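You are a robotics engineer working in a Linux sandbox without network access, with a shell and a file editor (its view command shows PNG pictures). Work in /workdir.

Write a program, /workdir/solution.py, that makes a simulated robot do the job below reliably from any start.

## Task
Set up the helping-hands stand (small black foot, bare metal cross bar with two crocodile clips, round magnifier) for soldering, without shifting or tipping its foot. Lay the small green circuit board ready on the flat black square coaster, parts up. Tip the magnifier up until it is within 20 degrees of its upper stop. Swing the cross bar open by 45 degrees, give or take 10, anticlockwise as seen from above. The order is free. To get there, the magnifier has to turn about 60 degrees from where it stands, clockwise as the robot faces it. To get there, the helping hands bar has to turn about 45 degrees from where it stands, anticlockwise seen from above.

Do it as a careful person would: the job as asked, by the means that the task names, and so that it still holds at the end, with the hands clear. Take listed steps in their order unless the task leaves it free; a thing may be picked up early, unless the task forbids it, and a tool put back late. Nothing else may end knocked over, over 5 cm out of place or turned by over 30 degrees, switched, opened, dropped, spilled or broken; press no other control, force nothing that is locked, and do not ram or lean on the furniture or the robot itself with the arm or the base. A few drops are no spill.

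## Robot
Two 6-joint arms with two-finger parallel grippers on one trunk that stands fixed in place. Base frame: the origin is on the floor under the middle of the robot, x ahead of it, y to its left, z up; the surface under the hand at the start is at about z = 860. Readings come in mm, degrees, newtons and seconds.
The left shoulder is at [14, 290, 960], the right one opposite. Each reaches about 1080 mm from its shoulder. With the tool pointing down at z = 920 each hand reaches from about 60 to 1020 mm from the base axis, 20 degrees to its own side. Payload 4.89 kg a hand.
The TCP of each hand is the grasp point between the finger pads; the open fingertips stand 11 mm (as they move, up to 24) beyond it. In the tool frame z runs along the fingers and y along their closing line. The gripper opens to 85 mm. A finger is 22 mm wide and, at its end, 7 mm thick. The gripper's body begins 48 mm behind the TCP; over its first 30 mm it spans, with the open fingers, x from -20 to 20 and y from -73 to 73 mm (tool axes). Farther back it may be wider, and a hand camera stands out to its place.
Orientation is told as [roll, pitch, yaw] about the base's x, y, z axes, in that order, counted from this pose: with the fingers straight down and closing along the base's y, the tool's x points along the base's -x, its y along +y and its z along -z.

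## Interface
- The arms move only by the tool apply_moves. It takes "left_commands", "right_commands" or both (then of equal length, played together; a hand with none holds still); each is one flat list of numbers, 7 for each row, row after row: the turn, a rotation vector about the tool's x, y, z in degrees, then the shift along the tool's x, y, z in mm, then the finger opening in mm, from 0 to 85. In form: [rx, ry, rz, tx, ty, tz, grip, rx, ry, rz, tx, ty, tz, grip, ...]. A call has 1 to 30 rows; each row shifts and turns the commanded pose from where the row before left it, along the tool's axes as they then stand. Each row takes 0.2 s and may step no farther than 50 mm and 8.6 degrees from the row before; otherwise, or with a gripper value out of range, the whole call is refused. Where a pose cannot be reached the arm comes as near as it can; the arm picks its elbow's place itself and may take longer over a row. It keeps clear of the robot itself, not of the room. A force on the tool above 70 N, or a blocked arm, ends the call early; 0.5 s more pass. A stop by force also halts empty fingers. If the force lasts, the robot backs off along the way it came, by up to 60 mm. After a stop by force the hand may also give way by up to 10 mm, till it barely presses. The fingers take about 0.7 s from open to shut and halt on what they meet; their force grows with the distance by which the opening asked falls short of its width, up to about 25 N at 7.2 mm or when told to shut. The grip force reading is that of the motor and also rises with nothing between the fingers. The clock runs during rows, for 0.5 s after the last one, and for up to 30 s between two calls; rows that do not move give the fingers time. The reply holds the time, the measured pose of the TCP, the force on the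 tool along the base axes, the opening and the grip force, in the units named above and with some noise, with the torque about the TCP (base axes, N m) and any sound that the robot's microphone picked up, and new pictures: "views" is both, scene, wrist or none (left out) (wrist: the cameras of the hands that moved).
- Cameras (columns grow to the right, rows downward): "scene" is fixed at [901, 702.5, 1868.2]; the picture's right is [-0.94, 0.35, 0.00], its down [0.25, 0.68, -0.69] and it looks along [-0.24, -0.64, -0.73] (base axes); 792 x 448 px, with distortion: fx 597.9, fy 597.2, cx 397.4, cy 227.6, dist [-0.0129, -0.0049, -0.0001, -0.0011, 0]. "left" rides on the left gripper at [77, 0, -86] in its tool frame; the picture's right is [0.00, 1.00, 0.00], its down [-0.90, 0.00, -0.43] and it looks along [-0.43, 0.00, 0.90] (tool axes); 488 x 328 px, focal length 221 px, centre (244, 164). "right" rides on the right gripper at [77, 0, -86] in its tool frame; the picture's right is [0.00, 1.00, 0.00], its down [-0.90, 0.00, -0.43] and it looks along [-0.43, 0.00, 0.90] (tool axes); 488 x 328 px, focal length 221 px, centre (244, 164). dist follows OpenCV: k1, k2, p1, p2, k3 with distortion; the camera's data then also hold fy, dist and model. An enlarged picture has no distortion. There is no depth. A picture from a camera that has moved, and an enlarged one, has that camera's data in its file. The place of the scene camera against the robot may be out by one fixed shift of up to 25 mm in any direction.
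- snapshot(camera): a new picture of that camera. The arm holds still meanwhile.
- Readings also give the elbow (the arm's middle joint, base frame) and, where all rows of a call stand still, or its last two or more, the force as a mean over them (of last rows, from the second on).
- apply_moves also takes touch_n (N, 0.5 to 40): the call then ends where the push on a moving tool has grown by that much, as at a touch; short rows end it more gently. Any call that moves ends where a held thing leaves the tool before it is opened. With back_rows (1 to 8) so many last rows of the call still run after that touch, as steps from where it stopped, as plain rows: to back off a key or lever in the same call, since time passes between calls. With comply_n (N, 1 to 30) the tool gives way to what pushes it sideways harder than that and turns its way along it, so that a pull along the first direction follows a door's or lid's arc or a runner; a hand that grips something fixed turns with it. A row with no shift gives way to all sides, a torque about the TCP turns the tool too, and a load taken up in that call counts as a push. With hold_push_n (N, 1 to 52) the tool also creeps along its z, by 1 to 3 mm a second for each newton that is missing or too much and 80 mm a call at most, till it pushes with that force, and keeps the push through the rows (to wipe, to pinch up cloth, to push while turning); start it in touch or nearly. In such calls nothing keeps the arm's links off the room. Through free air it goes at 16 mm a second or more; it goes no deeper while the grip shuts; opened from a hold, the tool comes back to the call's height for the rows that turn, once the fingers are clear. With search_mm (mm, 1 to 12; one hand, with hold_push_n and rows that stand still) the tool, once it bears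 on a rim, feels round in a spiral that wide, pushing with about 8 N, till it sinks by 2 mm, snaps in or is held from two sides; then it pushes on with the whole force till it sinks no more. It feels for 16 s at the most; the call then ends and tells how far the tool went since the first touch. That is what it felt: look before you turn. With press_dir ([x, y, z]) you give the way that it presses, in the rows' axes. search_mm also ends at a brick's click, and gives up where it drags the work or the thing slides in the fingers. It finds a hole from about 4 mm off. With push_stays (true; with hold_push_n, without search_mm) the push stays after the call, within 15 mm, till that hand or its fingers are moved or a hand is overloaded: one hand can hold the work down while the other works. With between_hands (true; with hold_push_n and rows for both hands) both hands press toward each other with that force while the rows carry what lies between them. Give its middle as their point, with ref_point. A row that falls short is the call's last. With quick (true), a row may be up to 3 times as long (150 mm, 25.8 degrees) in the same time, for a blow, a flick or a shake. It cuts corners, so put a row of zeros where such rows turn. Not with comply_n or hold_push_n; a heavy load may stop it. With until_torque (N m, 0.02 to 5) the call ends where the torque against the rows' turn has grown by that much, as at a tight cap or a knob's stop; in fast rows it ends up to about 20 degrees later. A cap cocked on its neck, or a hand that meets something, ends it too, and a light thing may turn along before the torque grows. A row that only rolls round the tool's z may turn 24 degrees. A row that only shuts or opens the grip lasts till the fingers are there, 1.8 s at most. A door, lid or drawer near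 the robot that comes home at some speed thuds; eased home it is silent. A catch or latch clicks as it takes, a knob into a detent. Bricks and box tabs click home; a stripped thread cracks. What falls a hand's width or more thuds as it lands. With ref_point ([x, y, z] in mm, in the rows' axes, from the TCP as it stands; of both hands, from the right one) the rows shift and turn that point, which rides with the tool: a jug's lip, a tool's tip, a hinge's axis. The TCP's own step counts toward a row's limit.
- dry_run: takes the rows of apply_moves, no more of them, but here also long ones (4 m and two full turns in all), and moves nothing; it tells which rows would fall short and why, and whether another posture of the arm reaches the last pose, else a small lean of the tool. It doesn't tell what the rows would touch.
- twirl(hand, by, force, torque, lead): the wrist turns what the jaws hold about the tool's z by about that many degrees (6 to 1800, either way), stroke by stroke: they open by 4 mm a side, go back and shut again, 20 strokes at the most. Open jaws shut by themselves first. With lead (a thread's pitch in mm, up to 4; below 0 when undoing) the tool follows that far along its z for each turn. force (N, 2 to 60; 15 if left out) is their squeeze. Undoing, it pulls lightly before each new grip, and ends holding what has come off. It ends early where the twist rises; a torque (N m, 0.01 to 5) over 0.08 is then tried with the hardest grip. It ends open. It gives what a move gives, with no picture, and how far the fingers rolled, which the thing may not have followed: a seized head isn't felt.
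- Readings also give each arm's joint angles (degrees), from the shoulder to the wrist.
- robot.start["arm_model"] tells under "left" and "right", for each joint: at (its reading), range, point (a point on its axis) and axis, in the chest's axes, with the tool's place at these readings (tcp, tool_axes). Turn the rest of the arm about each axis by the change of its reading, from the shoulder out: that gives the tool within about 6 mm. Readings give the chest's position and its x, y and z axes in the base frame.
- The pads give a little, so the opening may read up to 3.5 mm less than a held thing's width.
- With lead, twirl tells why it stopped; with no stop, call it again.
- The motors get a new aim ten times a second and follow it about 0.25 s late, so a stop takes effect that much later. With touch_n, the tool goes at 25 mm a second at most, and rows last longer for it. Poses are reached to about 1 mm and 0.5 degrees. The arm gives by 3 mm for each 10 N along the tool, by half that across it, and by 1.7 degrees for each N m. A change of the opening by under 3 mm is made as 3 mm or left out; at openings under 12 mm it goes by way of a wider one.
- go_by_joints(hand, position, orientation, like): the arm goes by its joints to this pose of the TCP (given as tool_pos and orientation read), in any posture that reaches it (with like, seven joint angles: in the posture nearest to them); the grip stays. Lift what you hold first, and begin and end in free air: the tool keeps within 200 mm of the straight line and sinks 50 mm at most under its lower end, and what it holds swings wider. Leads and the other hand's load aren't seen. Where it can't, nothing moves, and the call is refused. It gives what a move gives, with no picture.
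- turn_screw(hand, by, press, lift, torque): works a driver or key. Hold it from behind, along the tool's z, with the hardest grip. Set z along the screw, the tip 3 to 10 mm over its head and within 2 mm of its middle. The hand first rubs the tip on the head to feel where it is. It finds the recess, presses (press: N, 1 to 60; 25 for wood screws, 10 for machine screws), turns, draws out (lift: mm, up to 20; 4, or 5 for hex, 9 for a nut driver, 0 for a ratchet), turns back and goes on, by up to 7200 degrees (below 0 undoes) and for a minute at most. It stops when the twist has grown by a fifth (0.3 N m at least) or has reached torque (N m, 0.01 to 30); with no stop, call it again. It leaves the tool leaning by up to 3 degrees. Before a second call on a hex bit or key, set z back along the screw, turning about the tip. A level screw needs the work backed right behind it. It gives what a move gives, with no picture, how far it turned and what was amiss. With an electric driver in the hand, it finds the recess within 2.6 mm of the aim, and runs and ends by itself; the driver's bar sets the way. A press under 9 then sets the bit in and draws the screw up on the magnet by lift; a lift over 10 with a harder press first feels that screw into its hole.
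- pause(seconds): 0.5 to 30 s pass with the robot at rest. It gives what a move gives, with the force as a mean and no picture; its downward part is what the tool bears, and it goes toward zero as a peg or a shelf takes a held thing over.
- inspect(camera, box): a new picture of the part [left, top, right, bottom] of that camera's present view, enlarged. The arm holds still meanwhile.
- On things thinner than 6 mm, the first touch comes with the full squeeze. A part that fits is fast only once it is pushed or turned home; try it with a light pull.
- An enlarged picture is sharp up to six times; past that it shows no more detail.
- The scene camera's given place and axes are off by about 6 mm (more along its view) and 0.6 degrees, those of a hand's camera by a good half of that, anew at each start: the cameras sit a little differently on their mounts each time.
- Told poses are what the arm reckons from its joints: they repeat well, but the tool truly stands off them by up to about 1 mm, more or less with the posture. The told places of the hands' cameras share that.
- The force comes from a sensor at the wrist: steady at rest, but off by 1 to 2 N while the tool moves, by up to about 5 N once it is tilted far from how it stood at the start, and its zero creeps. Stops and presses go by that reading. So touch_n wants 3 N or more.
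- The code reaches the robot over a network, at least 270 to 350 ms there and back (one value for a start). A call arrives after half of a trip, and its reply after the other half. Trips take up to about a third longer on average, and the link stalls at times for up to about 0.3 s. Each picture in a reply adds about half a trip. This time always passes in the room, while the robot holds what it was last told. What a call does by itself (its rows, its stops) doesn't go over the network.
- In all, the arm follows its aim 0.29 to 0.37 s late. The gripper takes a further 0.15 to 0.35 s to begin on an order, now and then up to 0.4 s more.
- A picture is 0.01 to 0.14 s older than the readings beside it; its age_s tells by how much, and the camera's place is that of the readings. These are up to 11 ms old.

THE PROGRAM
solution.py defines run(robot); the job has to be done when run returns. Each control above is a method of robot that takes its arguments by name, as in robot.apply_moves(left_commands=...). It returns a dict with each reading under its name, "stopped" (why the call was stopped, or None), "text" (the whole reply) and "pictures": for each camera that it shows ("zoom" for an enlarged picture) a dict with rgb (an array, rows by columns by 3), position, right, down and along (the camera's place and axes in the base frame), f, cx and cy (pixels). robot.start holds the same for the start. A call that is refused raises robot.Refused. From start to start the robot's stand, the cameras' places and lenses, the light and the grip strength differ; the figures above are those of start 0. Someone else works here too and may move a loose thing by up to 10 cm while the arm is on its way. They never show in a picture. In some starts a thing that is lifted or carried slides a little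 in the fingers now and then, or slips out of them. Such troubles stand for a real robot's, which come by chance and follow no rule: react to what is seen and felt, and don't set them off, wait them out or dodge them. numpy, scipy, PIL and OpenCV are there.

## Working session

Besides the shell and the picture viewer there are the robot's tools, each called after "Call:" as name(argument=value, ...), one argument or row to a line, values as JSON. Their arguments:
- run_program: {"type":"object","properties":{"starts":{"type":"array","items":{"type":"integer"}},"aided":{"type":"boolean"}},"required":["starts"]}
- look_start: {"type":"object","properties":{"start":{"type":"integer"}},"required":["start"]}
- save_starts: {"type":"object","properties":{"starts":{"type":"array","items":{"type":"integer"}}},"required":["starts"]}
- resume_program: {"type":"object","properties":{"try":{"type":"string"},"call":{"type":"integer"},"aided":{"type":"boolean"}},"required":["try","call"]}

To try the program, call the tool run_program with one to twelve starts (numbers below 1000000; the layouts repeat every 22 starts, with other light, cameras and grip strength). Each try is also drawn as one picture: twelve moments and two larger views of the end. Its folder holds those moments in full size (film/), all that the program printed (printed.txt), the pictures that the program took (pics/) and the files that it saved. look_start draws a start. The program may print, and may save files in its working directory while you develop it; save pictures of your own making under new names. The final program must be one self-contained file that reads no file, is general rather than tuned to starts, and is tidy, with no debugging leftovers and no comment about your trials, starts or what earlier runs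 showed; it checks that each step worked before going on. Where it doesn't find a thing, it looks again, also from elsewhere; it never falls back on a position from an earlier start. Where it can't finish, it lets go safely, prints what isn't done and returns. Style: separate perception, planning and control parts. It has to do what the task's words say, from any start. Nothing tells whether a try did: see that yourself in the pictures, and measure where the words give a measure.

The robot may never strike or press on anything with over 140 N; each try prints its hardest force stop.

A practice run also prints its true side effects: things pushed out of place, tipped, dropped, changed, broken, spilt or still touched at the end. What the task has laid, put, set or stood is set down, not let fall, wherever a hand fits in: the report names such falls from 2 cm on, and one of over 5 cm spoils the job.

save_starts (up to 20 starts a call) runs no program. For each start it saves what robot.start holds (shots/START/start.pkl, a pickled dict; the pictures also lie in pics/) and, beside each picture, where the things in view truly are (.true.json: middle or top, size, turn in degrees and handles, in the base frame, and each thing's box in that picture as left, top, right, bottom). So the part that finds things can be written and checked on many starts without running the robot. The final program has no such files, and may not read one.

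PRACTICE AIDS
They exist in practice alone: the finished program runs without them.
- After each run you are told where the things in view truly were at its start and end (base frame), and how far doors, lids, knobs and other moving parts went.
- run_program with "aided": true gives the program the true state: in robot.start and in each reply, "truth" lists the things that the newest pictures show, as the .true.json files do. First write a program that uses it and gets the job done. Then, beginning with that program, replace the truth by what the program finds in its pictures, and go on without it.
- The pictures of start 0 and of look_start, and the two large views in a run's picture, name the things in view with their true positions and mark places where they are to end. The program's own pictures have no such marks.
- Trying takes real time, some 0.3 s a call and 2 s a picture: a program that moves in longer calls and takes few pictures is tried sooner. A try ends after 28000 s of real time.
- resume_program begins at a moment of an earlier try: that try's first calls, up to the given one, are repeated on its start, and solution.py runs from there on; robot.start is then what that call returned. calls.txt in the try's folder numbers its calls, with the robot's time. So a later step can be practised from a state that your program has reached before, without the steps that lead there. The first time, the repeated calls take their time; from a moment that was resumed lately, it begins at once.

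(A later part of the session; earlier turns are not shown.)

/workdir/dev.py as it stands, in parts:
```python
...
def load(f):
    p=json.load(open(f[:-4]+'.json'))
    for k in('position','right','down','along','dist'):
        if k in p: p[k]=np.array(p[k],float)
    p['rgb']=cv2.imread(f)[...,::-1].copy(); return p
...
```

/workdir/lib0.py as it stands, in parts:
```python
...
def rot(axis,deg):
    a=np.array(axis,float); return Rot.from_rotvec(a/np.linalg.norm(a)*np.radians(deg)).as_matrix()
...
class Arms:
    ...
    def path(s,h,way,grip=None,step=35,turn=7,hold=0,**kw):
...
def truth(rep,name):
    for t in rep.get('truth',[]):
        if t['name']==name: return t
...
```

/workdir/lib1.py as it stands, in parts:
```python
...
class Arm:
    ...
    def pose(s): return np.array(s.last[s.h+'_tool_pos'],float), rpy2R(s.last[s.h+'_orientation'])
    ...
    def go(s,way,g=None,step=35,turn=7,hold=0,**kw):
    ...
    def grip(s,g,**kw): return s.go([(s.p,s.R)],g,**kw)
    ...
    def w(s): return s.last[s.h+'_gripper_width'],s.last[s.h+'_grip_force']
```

```bash
cd /workdir; ls; cat lib0.py lib1.py; cat aided1.py
```

```text
C5.pkl
__pycache__
aided1.py
cloud.npy
cloud.py
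coll.py
dev.py
kin.py
lib0.py
lib1.py
mont.py
pics
runs
shots
solution.py
start0
summ.py
t1.py
t2.py
t3.py
v
import numpy as np, cv2, pickle
from scipy.spatial.transform import Rotation as Rot
R0=np.diag([-1.,1.,-1.])
def rpy2R(o): return Rot.from_euler('xyz',o,degrees=True).as_matrix()@R0
def R2rpy(R): return Rot.from_matrix(R@R0.T).as_euler('xyz',degrees=True)
def rot(axis,deg):
    a=np.array(axis,float); return Rot.from_rotvec(a/np.linalg.norm(a)*np.radians(deg)).as_matrix()
CAM_P=np.array([77.,0,-86.]); CAM_A=np.array([-0.43,0,0.903]); CAM_A/=np.linalg.norm(CAM_A)
class Arms:
    def __init__(s,robot):
        s.r=robot; s.last=robot.start; s.grip={h:float(np.clip(robot.start[h+'_gripper_width'],0,85)) for h in('left','right')}; s.n=0
    def pose(s,h): return np.array(s.last[h+'_tool_pos'],float), rpy2R(s.last[h+'_orientation'])
    def rows(s,h,way,grip,step,turn):
        p,R=s.pose(h); rows=[]
        for q,Q in way:
            q=np.array(q,float)
            rv=Rot.from_matrix(R.T@Q).as_rotvec()
            n=max(1,int(np.ceil(max(np.linalg.norm(q-p)/step,np.degrees(np.linalg.norm(rv))/turn))))
            d=(q-p)/n; dR=Rot.from_rotvec(rv/n).as_matrix()
            for i in range(n):
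                rows.append([*np.degrees(rv/n),*(R.T@d),grip]); R=R@dR
            p=q
        return rows
    def path(s,h,way,grip=None,step=35,turn=7,hold=0,**kw):
        if grip is not None: s.grip[h]=grip
        rows=s.rows(h,way,s.grip[h],step,turn)+[[0]*6+[s.grip[h]]]*hold
        for i in range(0,len(rows),30):
            s.last=s.r.apply_moves(**{h+'_commands':[float(x) for r in rows[i:i+30] for x in r]},**kw)
            if s.last['stopped']: print('STOP',s.last['stopped']); break
        p,R=s.pose(h)
        print(h,'t',s.last['clock'],'at',p,s.last[h+'_orientation'],'err',np.round(p-way[-1][0],1),'F',s.last[h+'_ft_force'],'T',s.last[h+'_wrist_torque'],'w',s.last[h+'_gripper_width'],s.last[h+'_grip_force'])
        return s.last
    def move(s,h,p,R=None,**kw): return s.path(h,[(p,s.pose(h)[1] if R is None else R)],**kw)
    def setgrip(s,h,g,n=1,**kw):
        s.grip[h]=g
        s.last=s.r.apply_moves(**{h+'_commands':[0,0,0,0,0,0,float(g)]*n},**kw)
        print(h,'grip',s.last[h+'_gripper_width'],s.last[h+'_grip_force'],'F',s.last[h+'_ft_force'],'T',s.last[h+'_wrist_torque'])
    def dry(s,h,p,R):
        rows=s.rows(h,[(p,R)],s.grip[h],200,30)
        t=s.r.dry_run(**{h+'_commands':[float(x) for r in rows for x in r]})
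        return t
def proj(pic,P):
    d=np.asarray(P,float)-pic['position']; z=d@pic['along']
    return np.stack([pic['cx']+pic['f']*(d@pic['right'])/z,pic['cy']+pic.get('fy',pic['f'])*(d@pic['down'])/z],-1)
def viewpose(target,R,dist):
    return np.array(target,float)-R@(CAM_P+CAM_A*dist)
def truth(rep,name):
    for t in rep.get('truth',[]):
        if t['name']==name: return t
def toolR(az,lean,spin=0):
    return rot([0,0,1],az)@rot([0,1,0],-lean)@rot([0,0,1],spin)@R0
def state(robot,tag=''):
    r=robot.snapshot(camera='scene')
    m=truth(r,'magnifier');h=truth(r,'helping hands bar')
    print(tag,'MAG',m and (m['now'],m['centre'],m['pivot'],m['axis']),'BAR',h and (h['now'],h['centre'],h['pivot'],h['axis']))
    return r
from lib0 import *
Z=np.array([0,0,1.])
def tip(g): return 11+np.sqrt(57.5**2-(g/2-5.5)**2)-44
class Arm:
    def __init__(s,robot,h):
        s.r=robot;s.h=h;s.last=robot.start;s.g=float(np.clip(robot.start[h+'_gripper_width'],0,85));s.sync()
    def pose(s): return np.array(s.last[s.h+'_tool_pos'],float), rpy2R(s.last[s.h+'_orientation'])
    def sync(s): s.p,s.R=s.pose()
    def go(s,way,g=None,step=35,turn=7,hold=0,**kw):
        if g is not None: s.g=g
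        rows=[]
        for q,Q in way:
            q=np.array(q,float);rv=Rot.from_matrix(s.R.T@Q).as_rotvec()
            n=max(1,int(np.ceil(max(np.linalg.norm(q-s.p)/step,np.degrees(np.linalg.norm(rv))/turn))))
            d=(q-s.p)/n;dR=Rot.from_rotvec(rv/n).as_matrix()
            for i in range(n): rows.append([*np.degrees(rv/n),*(s.R.T@d),s.g]);s.R=s.R@dR
            s.p=q
        rows+=[[0]*6+[s.g]]*hold
        for i in range(0,len(rows),30):
            s.last=s.r.apply_moves(**{s.h+'_commands':[float(x) for r in rows[i:i+30] for x in r]},**kw)
            if s.last['stopped']:
                print('STOP',s.last['stopped'][:100],s.pose()[0]);s.sync();break
        return s.last
    def grip(s,g,**kw): return s.go([(s.p,s.R)],g,**kw)
    def force(s):
        s.last=s.r.pause(seconds=.6);return np.array(s.last[s.h+'_ft_force'])
    def w(s): return s.last[s.h+'_gripper_width'],s.last[s.h+'_grip_force']
import sys; sys.path.insert(0,'/workdir')
from lib1 import *
import coll
def run(robot):
    A=Arm(robot,'left');T={}
    def upd(r,tag):
        for t in r.get('truth',[]):
            n=t['name']
            if n in T and n in('green circuit board','circuit board coaster','helping hands stand','brass wool tin','wire spool') and np.linalg.norm(np.subtract(t['centre'],T[n]['centre']))>3: print(tag,A.last['clock'],'MOVED',n,T[n]['centre'],'->',t['centre'],t.get('yaw'),t.get('tilt'))
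            T[n]=t
    def see(tag): upd(robot.snapshot(camera='scene'),tag)
    def st(tag):
        see(tag);m=T['magnifier'];b=T['helping hands bar'];tag in('B45','end') and print(tag,m['now'],b['now'],b['pivot'],b['axis'],m['axis'],A.w())
    upd(robot.start,'0')
    upd(A.go([([620,60,1150],toolR(0,20))],views='wrist'),'survey')
    coll.O=np.array([*T['helping hands bar']['pivot'][:2],860.])
    g=coll.grasp('edge',35,1);p,R=coll.poses(g,[(0,0)])[0]
    A.go([(p-R[:,2]*50,R)],72);st('pre')
    A.go([(p,R)],step=10);A.grip(58);A.grip(44);st('grip')
    A.go([(p-Z*2,R)]);A.go([(a-Z*2,b) for a,b in coll.poses(g,[(m,0) for m in range(3,31,3)])]);st('M30')
    A.go([(a-Z*2,b) for a,b in coll.poses(g,[(m,0) for m in range(33,61,3)])]);st('M60')
    A.go([(A.p+Z*2,A.R)]);A.grip(72);A.go([(A.p-A.R[:,2]*60,A.R)],step=15);st('free')
    for k in range(3):
        B=np.array(T['green circuit board']['centre']);yaw=T['green circuit board']['yaw'];yaw=(yaw+180)%180-180
        R=toolR(yaw,8);A.go([([B[0],B[1]+30,1020],R)],68);see('above')
        if np.linalg.norm(B-T['green circuit board']['centre'])>3: continue
        p=np.array([B[0],B[1],860+.7+1.5])-R[:,2]*tip(55)
        A.go([(p+Z*45,R)]);see('near')
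        if np.linalg.norm(B-T['green circuit board']['centre'])<3: break
    A.go([(p,R)],step=8);A.grip(58);A.grip(40);print('board',A.w(),A.pose()[0]-p,A.last['left_ft_force'])
    A.go([(p+Z*40,R)],step=10);print(A.w());see('lift')
    C=np.array(T['circuit board coaster']['centre']);R2=toolR(-57,8);q=np.array([C[0],C[1],863+.7+1.5])-R2[:,2]*tip(55)
    mid=coll.O+[-100,115,0];mid[2]=p[2]+40
    A.go([(mid,toolR(-70,8)),(q+Z*37,R2)],step=15);print(A.w());see('carried')
    A.go([(q+Z*8,R2)],step=10);A.go([(q-Z*3,R2)],step=2,touch_n=4);A.grip(68);A.go([(q+Z*30,R2),(q+[-60,20,150],R2)],step=20);see('placed')
    g=coll.grasp('face',50,1);p,R=coll.poses(g,[(60,0)])[0]
    A.go([(p-R[:,2]*70,R)],30);A.go([(p,R)],step=10);A.grip(12);A.grip(0);st('grip')
    A.go([(p-Z*6,R)],step=2);A.go([(a-Z*6,b) for a,b in coll.poses(g,[(60,b) for b in range(3,46,3)])]);st('B45')
    A.go([(A.p+Z*6,A.R)],step=2);A.grip(30);A.go([(A.p-A.R[:,2]*80,A.R)],step=15);st('end')
```

```bash
cd /workdir; cat coll.py kin.py dev.py; cat solution.py; ls runs
```

```text
from kin import *
LAY={0:(0,0),1:(0,50),2:(-50,0),3:(0,100)}
def box(P,c,h,R=np.eye(3)):
    q=np.abs((P-c)@R)-h; return np.linalg.norm(np.maximum(q,0),axis=1)+np.minimum(q.max(1),0)
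def seg(P,a,b,r):
    a=np.array(a,float);d=np.array(b)-a;t=np.clip((P-a)@d/(d@d),0,1);return np.linalg.norm(P-a-t[:,None]*d,axis=1)-r
def cyl(P,c,r,top):
    q=np.c_[np.linalg.norm(P[:,:2]-c,axis=1)-r,P[:,2]-top];return np.linalg.norm(np.maximum(q,0),axis=1)+np.minimum(q.max(1),0)
def scene(P):
    return {'table':P[:,2]-860,'lid':box(P,[677,-373,982],[4,157,110],rot([0,1,0],11.8)),'lap':box(P,[545,-373,865],[110,157,10]),
    'shelf':box(P,[1140,0,1300],[210,900,150]),'fume':box(P,[765,240,920],[62,35,60],rot([0,0,1],-50)),'fumeh':seg(P,[745,260,985],[780,230,985],12),
    'estop':cyl(P,[660,175],25,928),'bowl':cyl(P,[801,-160],30,897),'spool':cyl(P,[895,-212],40,938),'rig':box(P,[640,50,890],[75,140,37]),'motor':box(P,[755,78,880],[35,20,25]),
    'iron':seg(P,[936,182,917],[790,190,975],14),'wool':cyl(P,[903,188],35,895)}
def gripper(g):
    adv=11+13*np.sqrt(1-(min(g,85)/85)**2)*1.0 if g<85 else 11;h=g/2;S=[]
    for s in(-1,1):
        for z in(4,14,24,34):
            for x in(-7,7): S.append([x,s*(h+4+z*.08),adv-z,4+z*.08])
        S+=[[0,s*(h+18),adv-50,14],[0,s*(h*.55+33),adv-68,12],[0,s*(54+h*.15),-62-h*.3,14],[0,s*(h*.5+12),-45,19],[0,s*30,-70,20]]
    for z in(-88,-110,-135): S.append([0,0,z,40])
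    S+=[[80,0,-100,27],[55,0,-115,15]]
    return np.array(S,float)
def armspheres(K,q):
    x,R,P,A=K.fk(q);W=x-242*R[:,2];S=[]
    def cap(a,b,r,n):
        for t in np.linspace(0,1,n): S.append([*(a+(b-a)*t),r])
    cap(x-150*R[:,2],W,43,4);cap(W,P[4],46,4);cap(P[4],P[3]+(P[3]-P[4])*.15,46,4)
    el=P[2]+A[2]*((P[3]-P[2])@A[2]);cap(P[3],el,45,9)
    return np.array(S)
KS={}
def kin(h):
    if h not in KS: KS[h]=Kin(pickle.load(open('shots/0/start.pkl','rb')),h)
    return KS[h]
def check(h,lay,poses,g,skip=()):
    K=kin(h);off=np.array([*LAY[lay],0.]);q=None;G=gripper(g);worst=(1e9,'');el=1e9;qs=[]
    for p,R in poses:
        q,e=K.ik(p+off,R,q)
        if e>1: return None
        qs.append(q);el=min(el,q[2])
        S=np.vstack([np.c_[G[:,:3]@R.T+p+off,G[:,3]],armspheres(K,q)])
        for n,d in scene(S[:,:3]-off).items():
            if n not in skip: worst=min(worst,(float((d-S[:,3]).min()),n))
    return round(worst[0]),worst[1],round(el),round(min(min(abs(q[4]),180-abs(q[4])) for q in qs))
F=rot([0,0,1],-8);O=np.array([842,-89,860.]);PIV=np.array([0.2,27.3,104]);CEN=np.array([.5,58.8,132.3])
N=np.array([.829,.428,-.36]);E1=CEN-PIV;E1-=N*(E1@N);E1/=np.linalg.norm(E1);E2=np.cross(E1,N);E2*=np.sign(E2[1])
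def lens(m,b):
    Rb=F@rot([0,0,1],b);Rm=rot([1,0,0],m);return O+Rb@(PIV+Rm@(CEN-PIV)),Rb@Rm
def grasp(kind,a,flip):
    a=np.radians(a)
    if kind=='face': back=np.cos(a)*E1+np.sin(a)*E2;y=N;d=18
    else: back=np.cos(a)*E1-np.sin(a)*N;y=E2;d=-3
    y=y*flip;return back*d,np.c_[np.cross(y,-back),y,-back]
def poses(g,path):
    return [(c+Q@g[0],Q@g[1]) for c,Q in (lens(*p) for p in path)]
if __name__=='__main__':
    paths={'M@0':[(m,0) for m in(0,20,40,60)],'M@45':[(m,45) for m in(0,20,40,60)],'B@0':[(0,b) for b in(0,22,45)],'B@60':[(60,b) for b in(0,22,45)]}
    for n,path in paths.items():
        for h in('left','right'):
            for kind,As in(('face',range(-60,101,10)),('edge',range(0,121,10))):
                for a in As:
                    for flip in(1,-1):
                        ps=poses(grasp(kind,a,flip),path);r=[]
                        for l in LAY:
                            c=check(h,l,ps,10 if kind=='face' else 57)
                            r.append(c)
                            if l==0 and (c is None or c[0]<5): break
                        if len(r)==4 and sum(c is not None and c[0]>5 for c in r)>=3: print(n,h,kind,a,flip,r,'cam',ps[0][1][:,0].round(1),ps[-1][1][:,0].round(1))
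import numpy as np,pickle
from scipy.spatial.transform import Rotation as Rot
from lib0 import *
class Kin:
    def __init__(s,start,h):
        m=start['arm_model'][h]; C=np.array(start['chest axes']).T; o=np.array(start['chest position'])
        k=[i for i,a in enumerate(m['axis']) if np.linalg.norm(a)>.5]; s.k=k
        s.at=np.array(m['at'])[k]; s.rng=np.array(m['range'])[k]
        s.pt=np.array(m['point'])[k]@C.T+o; s.ax=np.array(m['axis'])[k]@C.T; s.ax/=np.linalg.norm(s.ax,axis=1)[:,None]
        s.tcp=C@m['tcp']+o; s.R=C@np.array(m['tool_axes']).T
    def fk(s,q):
        R=np.eye(3);t=np.zeros(3);P=[];A=[]
        for a,p,d in zip(s.ax,s.pt,np.radians(q-s.at)):
            P.append(R@p+t);A.append(R@a)
            Q=Rot.from_rotvec(a*d).as_matrix(); t=t+R@(p-Q@p); R=R@Q
        return R@s.tcp+t,R@s.R,np.array(P),np.array(A)
    def ik(s,p,R,q=None):
        q=s.at.copy() if q is None else q.copy()
        for i in range(80):
            x,Q,P,A=s.fk(q); e=np.r_[p-x,300*Rot.from_matrix(R@Q.T).as_rotvec()]
            if np.linalg.norm(e)<.2: break
            J=np.vstack([np.cross(A,x-P).T,300*A.T])
            d=np.degrees(J.T@np.linalg.solve(J@J.T+400*np.eye(6),e)); d*=min(1,15/np.abs(d).max())
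            q=np.clip(q+d,s.rng[:,0],s.rng[:,1])
        return q,np.linalg.norm(e)
if __name__=='__main__':
    st=pickle.load(open('shots/0/start.pkl','rb'))
    np.set_printoptions(precision=1,suppress=True)
    for h in('left','right'):
        K=Kin(st,h); print(np.linalg.norm(np.diff(np.vstack([K.pt,K.tcp]),axis=0),axis=1))
    K=Kin(st,'right')
    for p,o in (([815,-60,1096],[0,0,0]),([830,-10,975],[0,-60,0]),([830,-50,1000],[0,-60,0]),([830,-10,975],[0,-45,0])):
        q,e=K.ik(np.array(p,float),rpy2R(o));print(q,e);print(K.fk(q)[2])
import numpy as np,cv2,json,glob,pickle
def load(f):
    p=json.load(open(f[:-4]+'.json'))
    for k in('position','right','down','along','dist'):
        if k in p: p[k]=np.array(p[k],float)
    p['rgb']=cv2.imread(f)[...,::-1].copy(); return p
def ray(p,u):
    d=p['along']+p['right']*(u[0]-p['cx'])/p['f']+p['down']*(u[1]-p['cy'])/p.get('fy',p['f']); return d/np.linalg.norm(d)
def proj(pic,P):
    d=np.asarray(P,float)-pic['position']; z=d@pic['along']
    return np.stack([pic['cx']+pic['f']*(d@pic['right'])/z,pic['cy']+pic.get('fy',pic['f'])*(d@pic['down'])/z],-1)
def tri(obs):
    A=np.zeros((3,3));b=np.zeros(3)
    for p,u in obs:
        d=ray(p,u);M=np.eye(3)-np.outer(d,d);A+=M;b+=M@p['position']
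    X=np.linalg.solve(A,b)
    return X,[round(float(np.linalg.norm(np.cross(X-p['position'],ray(p,u)))),1) for p,u in obs]
def onz(p,u,z):
    d=ray(p,u); return p['position']+d*(z-p['position'][2])/d[2]
import sys; sys.path.insert(0,'/workdir')
from lib1 import *
def run(robot):
    A=Arm(robot,'left');A.g=0
    def st(tag):
        r=robot.snapshot(camera='scene');m=truth(r,'magnifier');b=truth(r,'helping hands bar')
        az=np.degrees(np.arctan2(m['axis'][1],m['axis'][0]))
        print(tag,m['now'],b['now'],'foot %.1f'%(az-b['now']+8),b['pivot'],b['axis'][:2]);return b
    b=st('0');O=np.array([792,-89,0.]);p0,R0_=A.pose();f0=A.force()
    def at(a,d): Q=rot(Z,a);return O+Q@(p0-O)-Z*d,Q@R0_
    for d,rate in ((6,1),(10,3),(10,1),(13,1.5)):
        A.go([at(0,d)],step=2);print('press',d,rate,(A.force()-f0).round(1),(A.pose()[0]-p0).round(1));st(' down')
        A.go([at(a,d) for a in np.arange(rate,45.1,rate)]);st(' +45');print('  ',(A.force()-f0).round(1),(A.pose()[0]-at(45,0)[0]).round(1))
        A.go([at(a,d) for a in np.arange(45-rate,-.1,-rate)]);st(' back')
    A.go([at(0,0)],step=2);A.grip(30);st('end')
003_start0
004_start0
005_start0
006_start0
007_start0
008_start1
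008_start2
008_start3
008_start4
009_start10
009_start5
009_start6
009_start7
009_start8
009_start9
010_start10
```

View /workdir/start0/pics/000_scene.png

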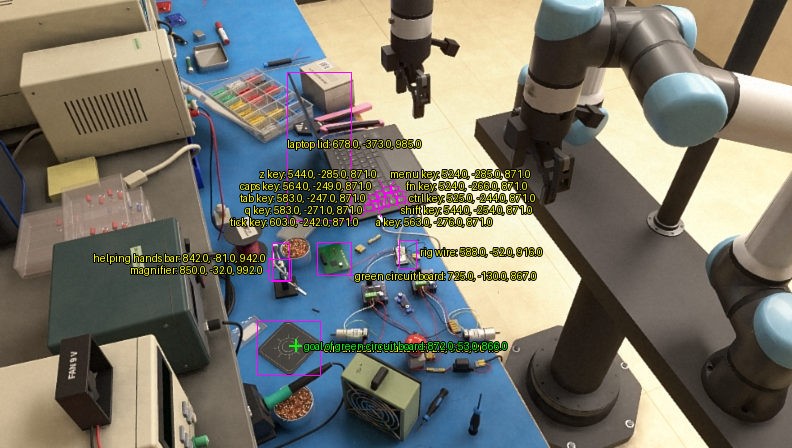

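```bash
cd /workdir; ls v runs/005_start0 runs/005_start0/pics runs/007_start0 runs/009_start10; cat shots/0/pics/000_scene.true.json | python3 -c "
import json,sys
d=json.load(sys.stdin)
d=d if isinstance(d,list) else d.get('things',d)
for t in d:
    if any(k in t['name'] for k in ('helping','magn','board','croc')): print(t)
"; cat mont.py
```

```text
runs/005_start0:
calls.txt
film
film.png
pics
printed.txt
solution.py
views.pkl

runs/005_start0/pics:
000_left.json
000_left.png
000_right.json
000_right.png
000_scene.json
000_scene.png
002_left.json
002_left.png
004_left.json
004_left.png
007_left.json
007_left.png
009_left.json
009_left.png
012_left.json
012_left.png
014_left.json
014_left.png
016_left.json
016_left.png
018_zoom.json
018_zoom.png
019_zoom.json
019_zoom.png
020_zoom.json
020_zoom.png
022_left.json
022_left.png
023_zoom.json
023_zoom.png
024_zoom.json
024_zoom.png
025_zoom.json
025_zoom.png
028_left.json
028_left.png
029_zoom.json
029_zoom.png
030_zoom.json
030_zoom.png
031_zoom.json
031_zoom.png
033_left.json
033_left.png
034_zoom.json
034_zoom.png
035_zoom.json
035_zoom.png
036_zoom.json
036_zoom.png
039_left.json
039_left.png
040_zoom.json
040_zoom.png
041_zoom.json
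041_zoom.png
042_zoom.json
042_zoom.png
045_left.json
045_left.png
046_zoom.json
046_zoom.png
047_zoom.json
047_zoom.png
048_zoom.json
048_zoom.png
052_left.json
052_left.png
053_zoom.json
053_zoom.png
055_left.json
055_left.png
056_zoom.json
056_zoom.png
059_left.json
059_left.png
060_zoom.json
060_zoom.png

runs/007_start0:
calls.txt
film
film.png
pics
printed.txt
solution.py

runs/009_start10:
calls.txt
film
film.png
pics
printed.txt
solution.py

v:
a.png
b.png
{'name': 'green circuit board', 'centre': [725.0, -130.0, 867.0], 'size': [80.0, 55.0, 15.0], 'yaw': -90.0, 'tilt': 0, 'foot_top_z': [860.0, 875.0], 'box': [317, 242, 351, 275]}
{'name': 'circuit board coaster', 'centre': [872.0, 53.0, 861.0], 'size': [92.0, 92.0, 3.0], 'yaw': -57.0, 'tilt': 0, 'foot_top_z': [860.0, 863.0], 'box': [257, 321, 320, 375]}
{'name': 'magnifier', 'centre': [850.0, -32.0, 992.0], 'moves': 'turns', 'axis': [0.99, -0.14, 0.0], 'pivot': [846.0, -62.0, 964.0], 'now': -0.0, 'shut_open': [-40.0, 70.0], 'box': [269, 259, 291, 280]}
{'name': 'helping hands bar', 'centre': [842.0, -81.0, 942.0], 'moves': 'turns', 'axis': [0.0, 0.0, 1.0], 'pivot': [842.0, -89.0, 938.0], 'now': 0.0, 'shut_open': [-90.0, 90.0], 'box': [272, 243, 289, 281]}
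import sys,cv2,glob,numpy as np
def mont(files,out,cols=3,scale=1.0):
    ims=[cv2.imread(f) for f in files]
    if scale!=1: ims=[cv2.resize(i,None,fx=scale,fy=scale,interpolation=cv2.INTER_CUBIC) for i in ims]
    H=max(i.shape[0] for i in ims);W=max(i.shape[1] for i in ims)
    rows=-(-len(ims)//cols); M=np.zeros((rows*H,cols*W,3),np.uint8)
    for k,(i,f) in enumerate(zip(ims,files)):
        y,x=k//cols*H,k%cols*W; M[y:y+i.shape[0],x:x+i.shape[1]]=i
        cv2.putText(M,f.split('/')[-1][:-4],(x+3,y+14),0,.5,(0,255,255),1)
    cv2.imwrite(out,M)
if __name__=='__main__':
    mont(sys.argv[4:],sys.argv[1],int(sys.argv[2]),float(sys.argv[3]))
```

```bash
cd /workdir; p=runs/005_start0/pics; python3 mont.py v/a.png 3 1 $p/016_left.png $p/018_zoom.png $p/019_zoom.png $p/022_left.png $p/023_zoom.png $p/028_left.png $p/029_zoom.png $p/033_left.png $p/034_zoom.png $p/040_zoom.png $p/046_zoom.png $p/047_zoom.png; cat runs/005_start0/solution.py
```

```text
import sys; sys.path.insert(0,'/workdir')
from lib0 import *
def run(robot):
    A=Arms(robot); out=[]
    def snap(h):
        r=robot.snapshot(camera=h); out.append((h,'full',A.pose(h),r['pictures'][h])); return r['pictures'][h]
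    def zoom(h,pic,target,half):
        u=proj(pic,target); k=half*pic['f']/((np.array(target)-pic['position'])@pic['along'])
        box=[max(0,u[0]-k*1.49),max(0,u[1]-k),min(488,u[0]+k*1.49),min(328,u[1]+k)]
        z=robot.inspect(camera=h,box=[int(b) for b in box]); out.append((h,'zoom',A.pose(h),z['pictures']['zoom']))
    h='left'
    for p,R in (([600,200,1200],toolR(0,55)),([600,60,1200],toolR(0,55)),([600,-50,1250],toolR(-15,55)),([620,60,1080],toolR(0,55)),([650,200,1150],toolR(0,25)),([650,60,1150],toolR(0,25))):
        A.move(h,p,R); snap(h)
    S=np.array([843,-70,935.])
    for az,lean,spin,d in ((-10,20,0,230),(-8,42,0,220),(-50,35,0,220),(-50,10,0,240),(-90,20,0,230),(-85,40,0,230)):
        R=toolR(az,lean,spin); A.move(h,viewpose(S+[0,0,10],R,d),R); pic=snap(h)
        zoom(h,pic,[843,-85,890],42); zoom(h,pic,[843,-80,940],42); zoom(h,pic,[850,-35,990],42)
    R=toolR(-30,20); A.move(h,[700,0,1100],R)
    for az,lean,d in ((-40,0,200),(-20,35,210),(-80,30,190)):
        R=toolR(az,lean); A.move(h,viewpose([725,-130,865],R,d),R); pic=snap(h); zoom(h,pic,[725,-130,865],42)
    pickle.dump(out,open('views.pkl','wb'))
```

View /workdir/v/a.png

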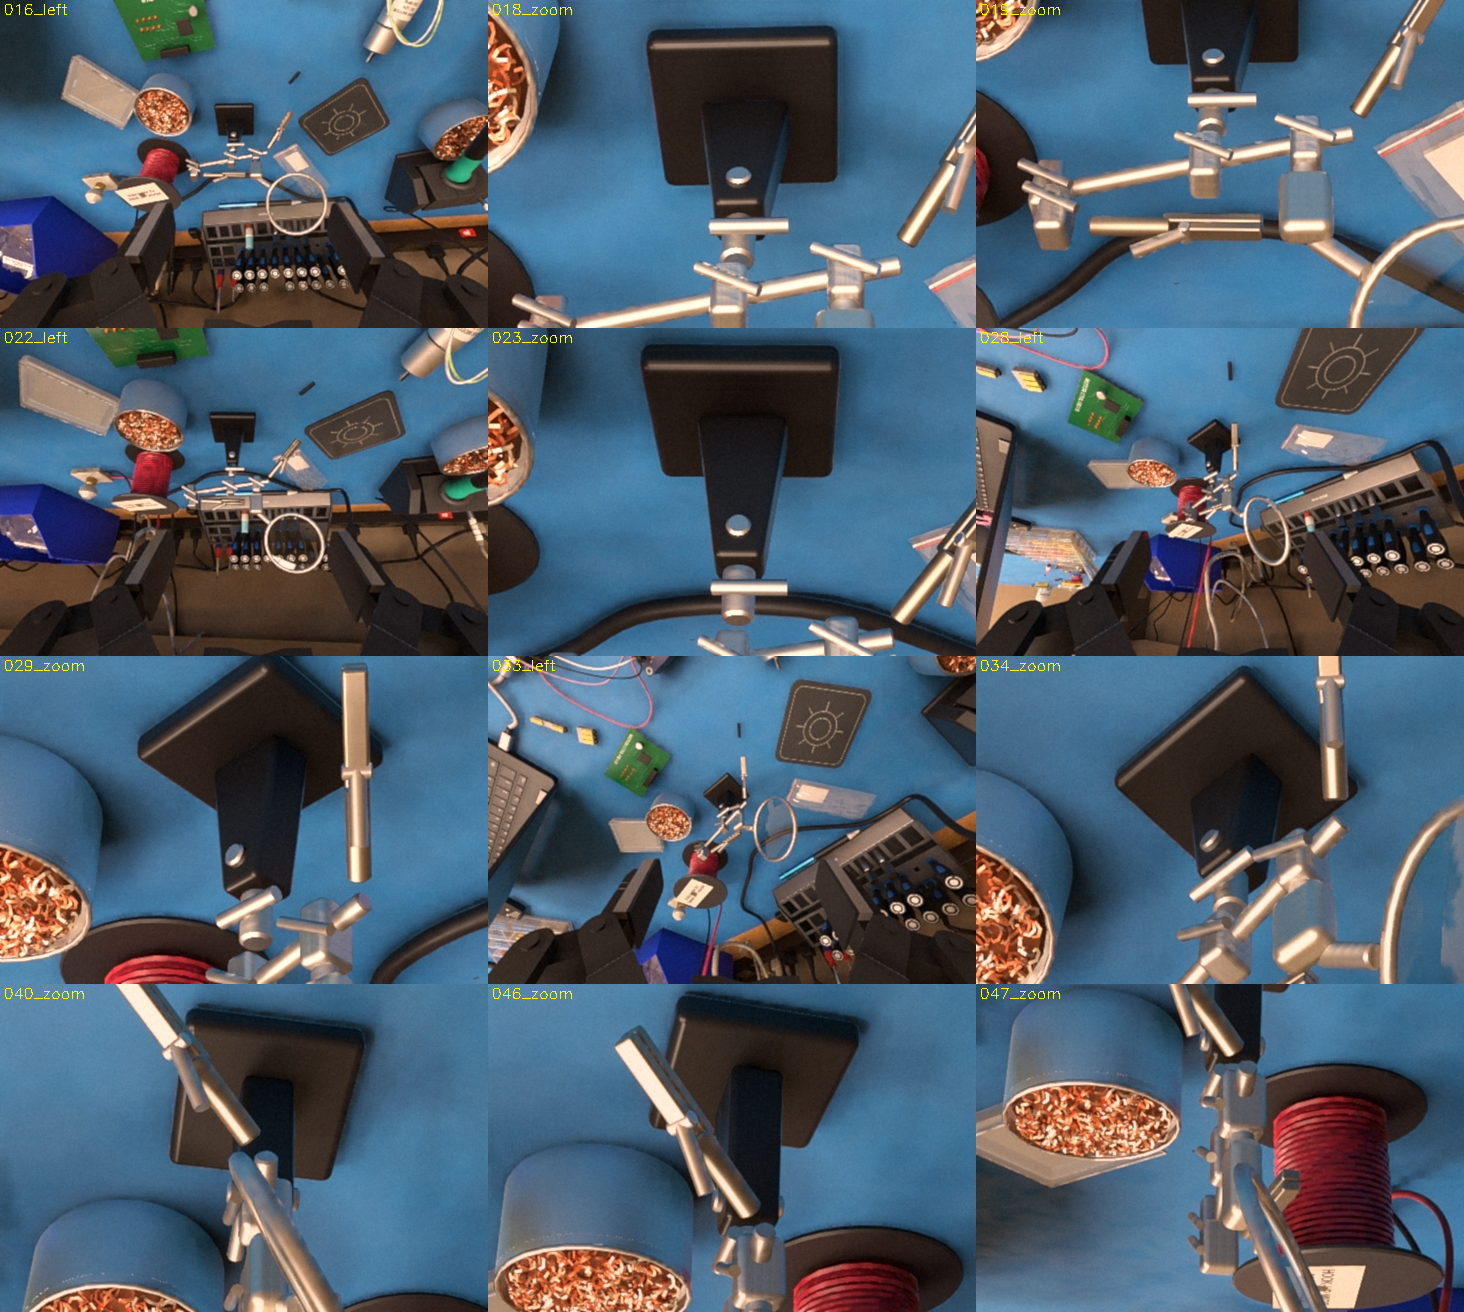

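```bash
cd /workdir; cat runs/007_start0/printed.txt | cut -c1-260; echo; cat runs/007_start0/solution.py; echo; cat runs/010_start10/printed.txt | cut -c1-200; echo; cut -c1-150 runs/009_start10/calls.txt
```

```text
[ 3.5 -2.1 -0.7] [ 0.22  0.09 -0.03]
1 [0.2 0.  0. ] [0.2 0.1 2.7] [-0.03  0.06 -0.05]
 MAG (57.5, [845.0, -69.0, 1005.0], [846.0, -62.0, 964.0], [0.99, -0.16, 0.0]) BAR (-0.1, [842.0, -80.0, 942.0], [842.0, -88.0, 938.0], [0.0, 0.0, 1.0])
2 [0.1 0.1 0. ] [-0.4 -0.2  4. ] [-0.03  0.04 -0.04]
 MAG (57.4, [845.0, -69.0, 1005.0], [846.0, -62.0, 964.0], [0.99, -0.16, 0.0]) BAR (-0.1, [842.0, -80.0, 942.0], [842.0, -88.0, 938.0], [0.0, 0.0, 1.0])
3 [ 0.  -0.1  0. ] [0.  1.2 5.6] [0.05 0.04 0.01]
 MAG (57.6, [845.0, -69.0, 1005.0], [846.0, -62.0, 964.0], [0.99, -0.16, 0.0]) BAR (-0.1, [842.0, -80.0, 942.0], [842.0, -88.0, 938.0], [0.0, 0.0, 1.0])
4 [ 0.   0.1 -0.1] [-0.4  0.   7.3] [-0.01  0.05 -0.02]
 MAG (57.5, [845.0, -69.0, 1005.0], [846.0, -62.0, 964.0], [0.99, -0.16, 0.0]) BAR (-0.1, [842.0, -80.0, 942.0], [842.0, -88.0, 938.0], [0.0, 0.0, 1.0])
5 [-0.2  0.  -0.1] [0.2 1.3 8.7] [ 0.    0.04 -0.01]
 MAG (57.6, [845.0, -69.0, 1005.0], [846.0, -62.0, 964.0], [0.99, -0.16, 0.0]) BAR (-0.0, [842.0, -80.0, 942.0], [842.0, -88.0, 938.0], [0.0, 0.0, 1.0])
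6 [-0.3 -0.1 -0.1] [ 0.5  1.2 10.6] [0.05 0.08 0.  ]
 MAG (57.6, [845.0, -69.0, 1005.0], [846.0, -62.0, 964.0], [0.99, -0.16, 0.0]) BAR (0.0, [842.0, -81.0, 942.0], [842.0, -88.0, 938.0], [0.0, 0.0, 1.0])
[-0.08930452  0.09804121 -0.1       ] [-0.2  0.3  9.4] [0.05 0.01 0.  ]
 MAG (57.6, [842.0, -69.0, 1005.0], [842.0, -62.0, 964.0], [1.0, -0.01, 0.0]) BAR (8.9, [841.0, -81.0, 942.0], [842.0, -89.0, 938.0], [0.0, 0.0, 1.0])
[-0.37093429 -0.05627606  0.1       ] [0.7 0.7 9.4] [ 0.1  -0.01  0.11]
 MAG (57.6, [838.0, -69.0, 1005.0], [838.0, -62.0, 964.0], [0.99, 0.15, 0.0]) BAR (17.9, [839.0, -81.0, 942.0], [841.0, -89.0, 938.0], [0.0, 0.0, 1.0])
[-0.34383492 -0.60101166  0.        ] [-0.9 -0.3  9.3] [ 0.25 -0.11  0.25]
 MAG (57.8, [835.0, -70.0, 1005.0], [833.0, -63.0, 964.0], [0.95, 0.31, 0.0]) BAR (27.0, [838.0, -81.0, 942.0], [841.0, -89.0, 938.0], [0.0, 0.0, 1.0])
[-0.19977996 -0.28923534  0.        ] [-0.9  0.7  8.1] [ 0.24 -0.06  0.26]
 MAG (57.8, [833.0, -72.0, 1005.0], [830.0, -64.0, 964.0], [0.9, 0.45, 0.0]) BAR (35.6, [837.0, -82.0, 942.0], [841.0, -89.0, 938.0], [0.0, 0.0, 1.0])
[-0.22111114 -0.08772004 -0.3       ] [-1.1 -0.1  9. ] [ 0.29 -0.27  0.31]
 MAG (57.9, [830.0, -73.0, 1005.0], [826.0, -67.0, 964.0], [0.81, 0.58, 0.0]) BAR (44.8, [836.0, -83.0, 942.0], [841.0, -89.0, 938.0], [0.0, 0.0, 1.0])
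 MAG (57.9, [830.0, -73.0, 1005.0], [826.0, -67.0, 964.0], [0.81, 0.58, 0.0]) BAR (44.8, [836.0, -83.0, 942.0], [841.0, -89.0, 938.0], [0.0, 0.0, 1.0])
left grip 29.9 0.0 F [1.8, -3.4, -2.2] T [0.4, -0.02, 0.29]
 MAG (57.9, [830.0, -73.0, 1005.0], [826.0, -67.0, 964.0], [0.81, 0.58, 0.0]) BAR (44.8, [836.0, -83.0, 942.0], [841.0, -89.0, 938.0], [0.0, 0.0, 1.0])

import sys; sys.path.insert(0,'/workdir')
from lib0 import *
from coll import lens,grasp,poses
def run(robot):
    A=Arms(robot);h='left';A.grip[h]=0
    p0,R0_=A.pose(h); O=np.array([842,-88.5,860.])
    def F():
        A.last=robot.pause(seconds=0.8); return np.array(A.last[h+'_ft_force']),np.array(A.last[h+'_wrist_torque'])
    f0,t0=F(); print(f0,t0)
    dz=0
    for i in range(6):
        A.last=robot.apply_moves(left_commands=[0,0,0,*(R0_.T@[0,0,-1.]).tolist(),0]); dz+=1
        f,t=F(); print(dz,A.pose(h)[0]-p0,(f-f0).round(1),(t-t0).round(2)); state(robot)
        if (f-f0)[2]>10: break
    ref=R0_.T@(np.array([O[0],O[1],p0[2]])-p0)
    for b in range(5):
        A.last=robot.apply_moves(left_commands=[*(R0_.T@[0,0,1.8]).tolist(),0,0,0,0]*5,ref_point=ref.tolist())
        f,t=F(); Q=rot([0,0,1],9*(b+1)); print(A.pose(h)[0]-(O+Q@(p0-O)),(f-f0).round(1),(t-t0).round(2)); state(robot)
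    A.last=robot.apply_moves(left_commands=[0,0,0,*(R0_.T@[0,0,dz]).tolist(),0]); state(robot)
    A.setgrip(h,30,3,views='wrist'); state(robot)

0 59.4 0.8 foot -1.4 [793.0, -88.0, 939.0] [0.02, 0.0]
press 6 1 [-1.9  0.7  9.2] [-0.7  0.5 -0.3]
 down 59.3 0.8 foot -2.0 [792.0, -88.0, 939.0] [0.02, 0.0]
 +45 62.4 33.7 foot 10.4 [794.0, -85.0, 940.0] [-0.02, 0.05]
   [ 0.4 -0.1  7.5] [ 0.3  3.4 -0.3]
 back 60.4 2.6 foot -3.2 [792.0, -88.0, 939.0] [0.02, 0.02]
press 10 3 [-3.   0.3 15.2] [-1.8  0.8 -0.5]
 down 60.7 2.0 foot -2.6 [792.0, -88.0, 939.0] [0.02, 0.02]
 +45 61.0 38.4 foot 5.7 [793.0, -88.0, 940.0] [-0.02, 0.04]
   [ 0.5 -0.8 15.4] [-1.   0.3 -0.6]
 back 62.9 1.1 foot -1.7 [791.0, -88.0, 940.0] [0.01, 0.06]
press 10 1 [-1.1  0.3 13.1] [-2.9  1.7 -0.7]
 down 62.9 1.0 foot -1.6 [791.0, -88.0, 940.0] [0.01, 0.05]
 +45 62.9 34.5 foot 9.6 [792.0, -85.0, 940.0] [-0.03, 0.06]
   [ 1.2  0.8 12.7] [-2.   4.  -0.6]
 back 63.0 1.6 foot -2.2 [791.0, -87.0, 940.0] [0.02, 0.05]
press 13 1.5 [-2.8  2.1 18.2] [-3.3  1.8 -0.8]
 down 62.9 1.0 foot -1.6 [791.0, -88.0, 940.0] [0.01, 0.05]
 +45 61.7 40.2 foot 4.2 [791.0, -87.0, 940.0] [-0.02, 0.05]
   [ 2.  -0.3 18.3] [-3.1  1.6 -0.5]
 back 63.7 0.8 foot -1.4 [791.0, -88.0, 940.0] [0.02, 0.07]
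end 60.8 1.2 foot -1.8 [789.0, -93.0, 938.0] [0.0, 0.0]

1 1.8 s apply_moves
2 4.5 s apply_moves
3 4.9 s snapshot
4 7.2 s apply_moves
5 8.7 s apply_moves
6 10.5 s apply_moves
7 10.8 s snapshot
8 12.1 s apply_moves
9 15.1 s apply_moves
10 15.5 s snapshot
11 18.6 s apply_moves
12 18.9 s snapshot
13 20.2 s apply_moves
14 21.8 s apply_moves
15 23.6 s apply_moves
16 23.9 s snapshot
17 28.4 s apply_moves
18 28.8 s snapshot
19 30.5 s apply_moves
20 30.9 s snapshot
21 33.2 s apply_moves
22 34.8 s apply_moves
23 36.4 s apply_moves
24 38.1 s apply_moves
25 38.4 s snapshot
26 43.5 s apply_moves
27 43.9 s snapshot
28 45.5 s apply_moves
29 47.8 s apply_moves
30 49.3 s apply_moves
31 52.1 s apply_moves
32 52.6 s snapshot
33 55.1 s apply_moves
34 57.6 s apply_moves
35 59.4 s apply_moves
36 61.1 s apply_moves
37 61.5 s snapshot
38 63.2 s apply_moves
39 67.1 s apply_moves
40 67.4 s snapshot
41 69.3 s apply_moves
42 70.8 s apply_moves
43 73.0 s apply_moves
44 73.4 s snapshot
```

```bash
cd /workdir; cat > solution.py <<'E'
import sys; sys.path.insert(0,'/workdir')
from lib1 import *
np.set_printoptions(precision=2,suppress=True)
def run(robot):
    A=Arm(robot,'left');A.g=30
    def st(tag):
        r=robot.snapshot(camera='scene');m=truth(r,'magnifier');b=truth(r,'helping hands bar')
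        az=np.degrees(np.arctan2(m['axis'][1],m['axis'][0]))
        print(tag,m['now'],b['now'],'foot %.1f'%(az-b['now']+8),b['pivot'],b['axis'][:2]);return b
    def W(t=1.5):
        A.last=robot.pause(seconds=t);return np.r_[A.last['left_ft_force'],A.last['left_wrist_torque']]
    b=st('0');O=np.array([792,-89,860.]);p0,R0_=A.p.copy(),A.R.copy()
    def at(a,d=np.zeros(3)): Q=rot(Z,a);return O+Q@(p0+d-O),Q@R0_
    back=-R0_[:,2]*70
    for t in(.5,.5,.5,1.5,1.5,1.5,4,4,4): print(t,W(t))
    A.go([at(0,back)])
    for a in(0,22,45,22,0):
        A.go([at(a,back)]);w=W(3);Q=rot(Z,-a);print(a,w,Q@w[:3],Q@w[3:],A.pose()[0]-A.p)
    A.go([at(0)],step=10);w0=W(3);print('zero',w0)
    def cop(w,p):
        M=w[3:]*1000+np.cross(p-O,w[:3]);return np.array([-M[1],M[0]])/max(w[2],1),M[2]
    def rep(tag,a=0):
        Q=rot(Z,a);w=W()-np.r_[Q@w0[:3],Q@w0[3:]];p,R=A.pose();c,mz=cop(w,p)
        print(tag,w,'cop',c.round(0),'Mz %.0f'%mz,'dp',p-at(a)[0],'dr',Rot.from_matrix(R@at(a)[1].T).as_rotvec(degrees=True).round(1));return c,w
    A.grip(12);A.grip(0);rep('grip');st('')
    A.go([at(0,-Z*10)],step=2);rep('press');st('')
    for dx,dy in((-1,0),(-2,0),(-3,0),(-4,0),(-2,0),(-2,-1),(-2,-2),(-2,-3),(-2,-4),(-2,-6),(-2,-8),(-2,-3)):
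        A.go([at(0,np.array([dx,dy,-10.]))]);rep(str((dx,dy)))
    st('')
E
```

```text
(no output)
```

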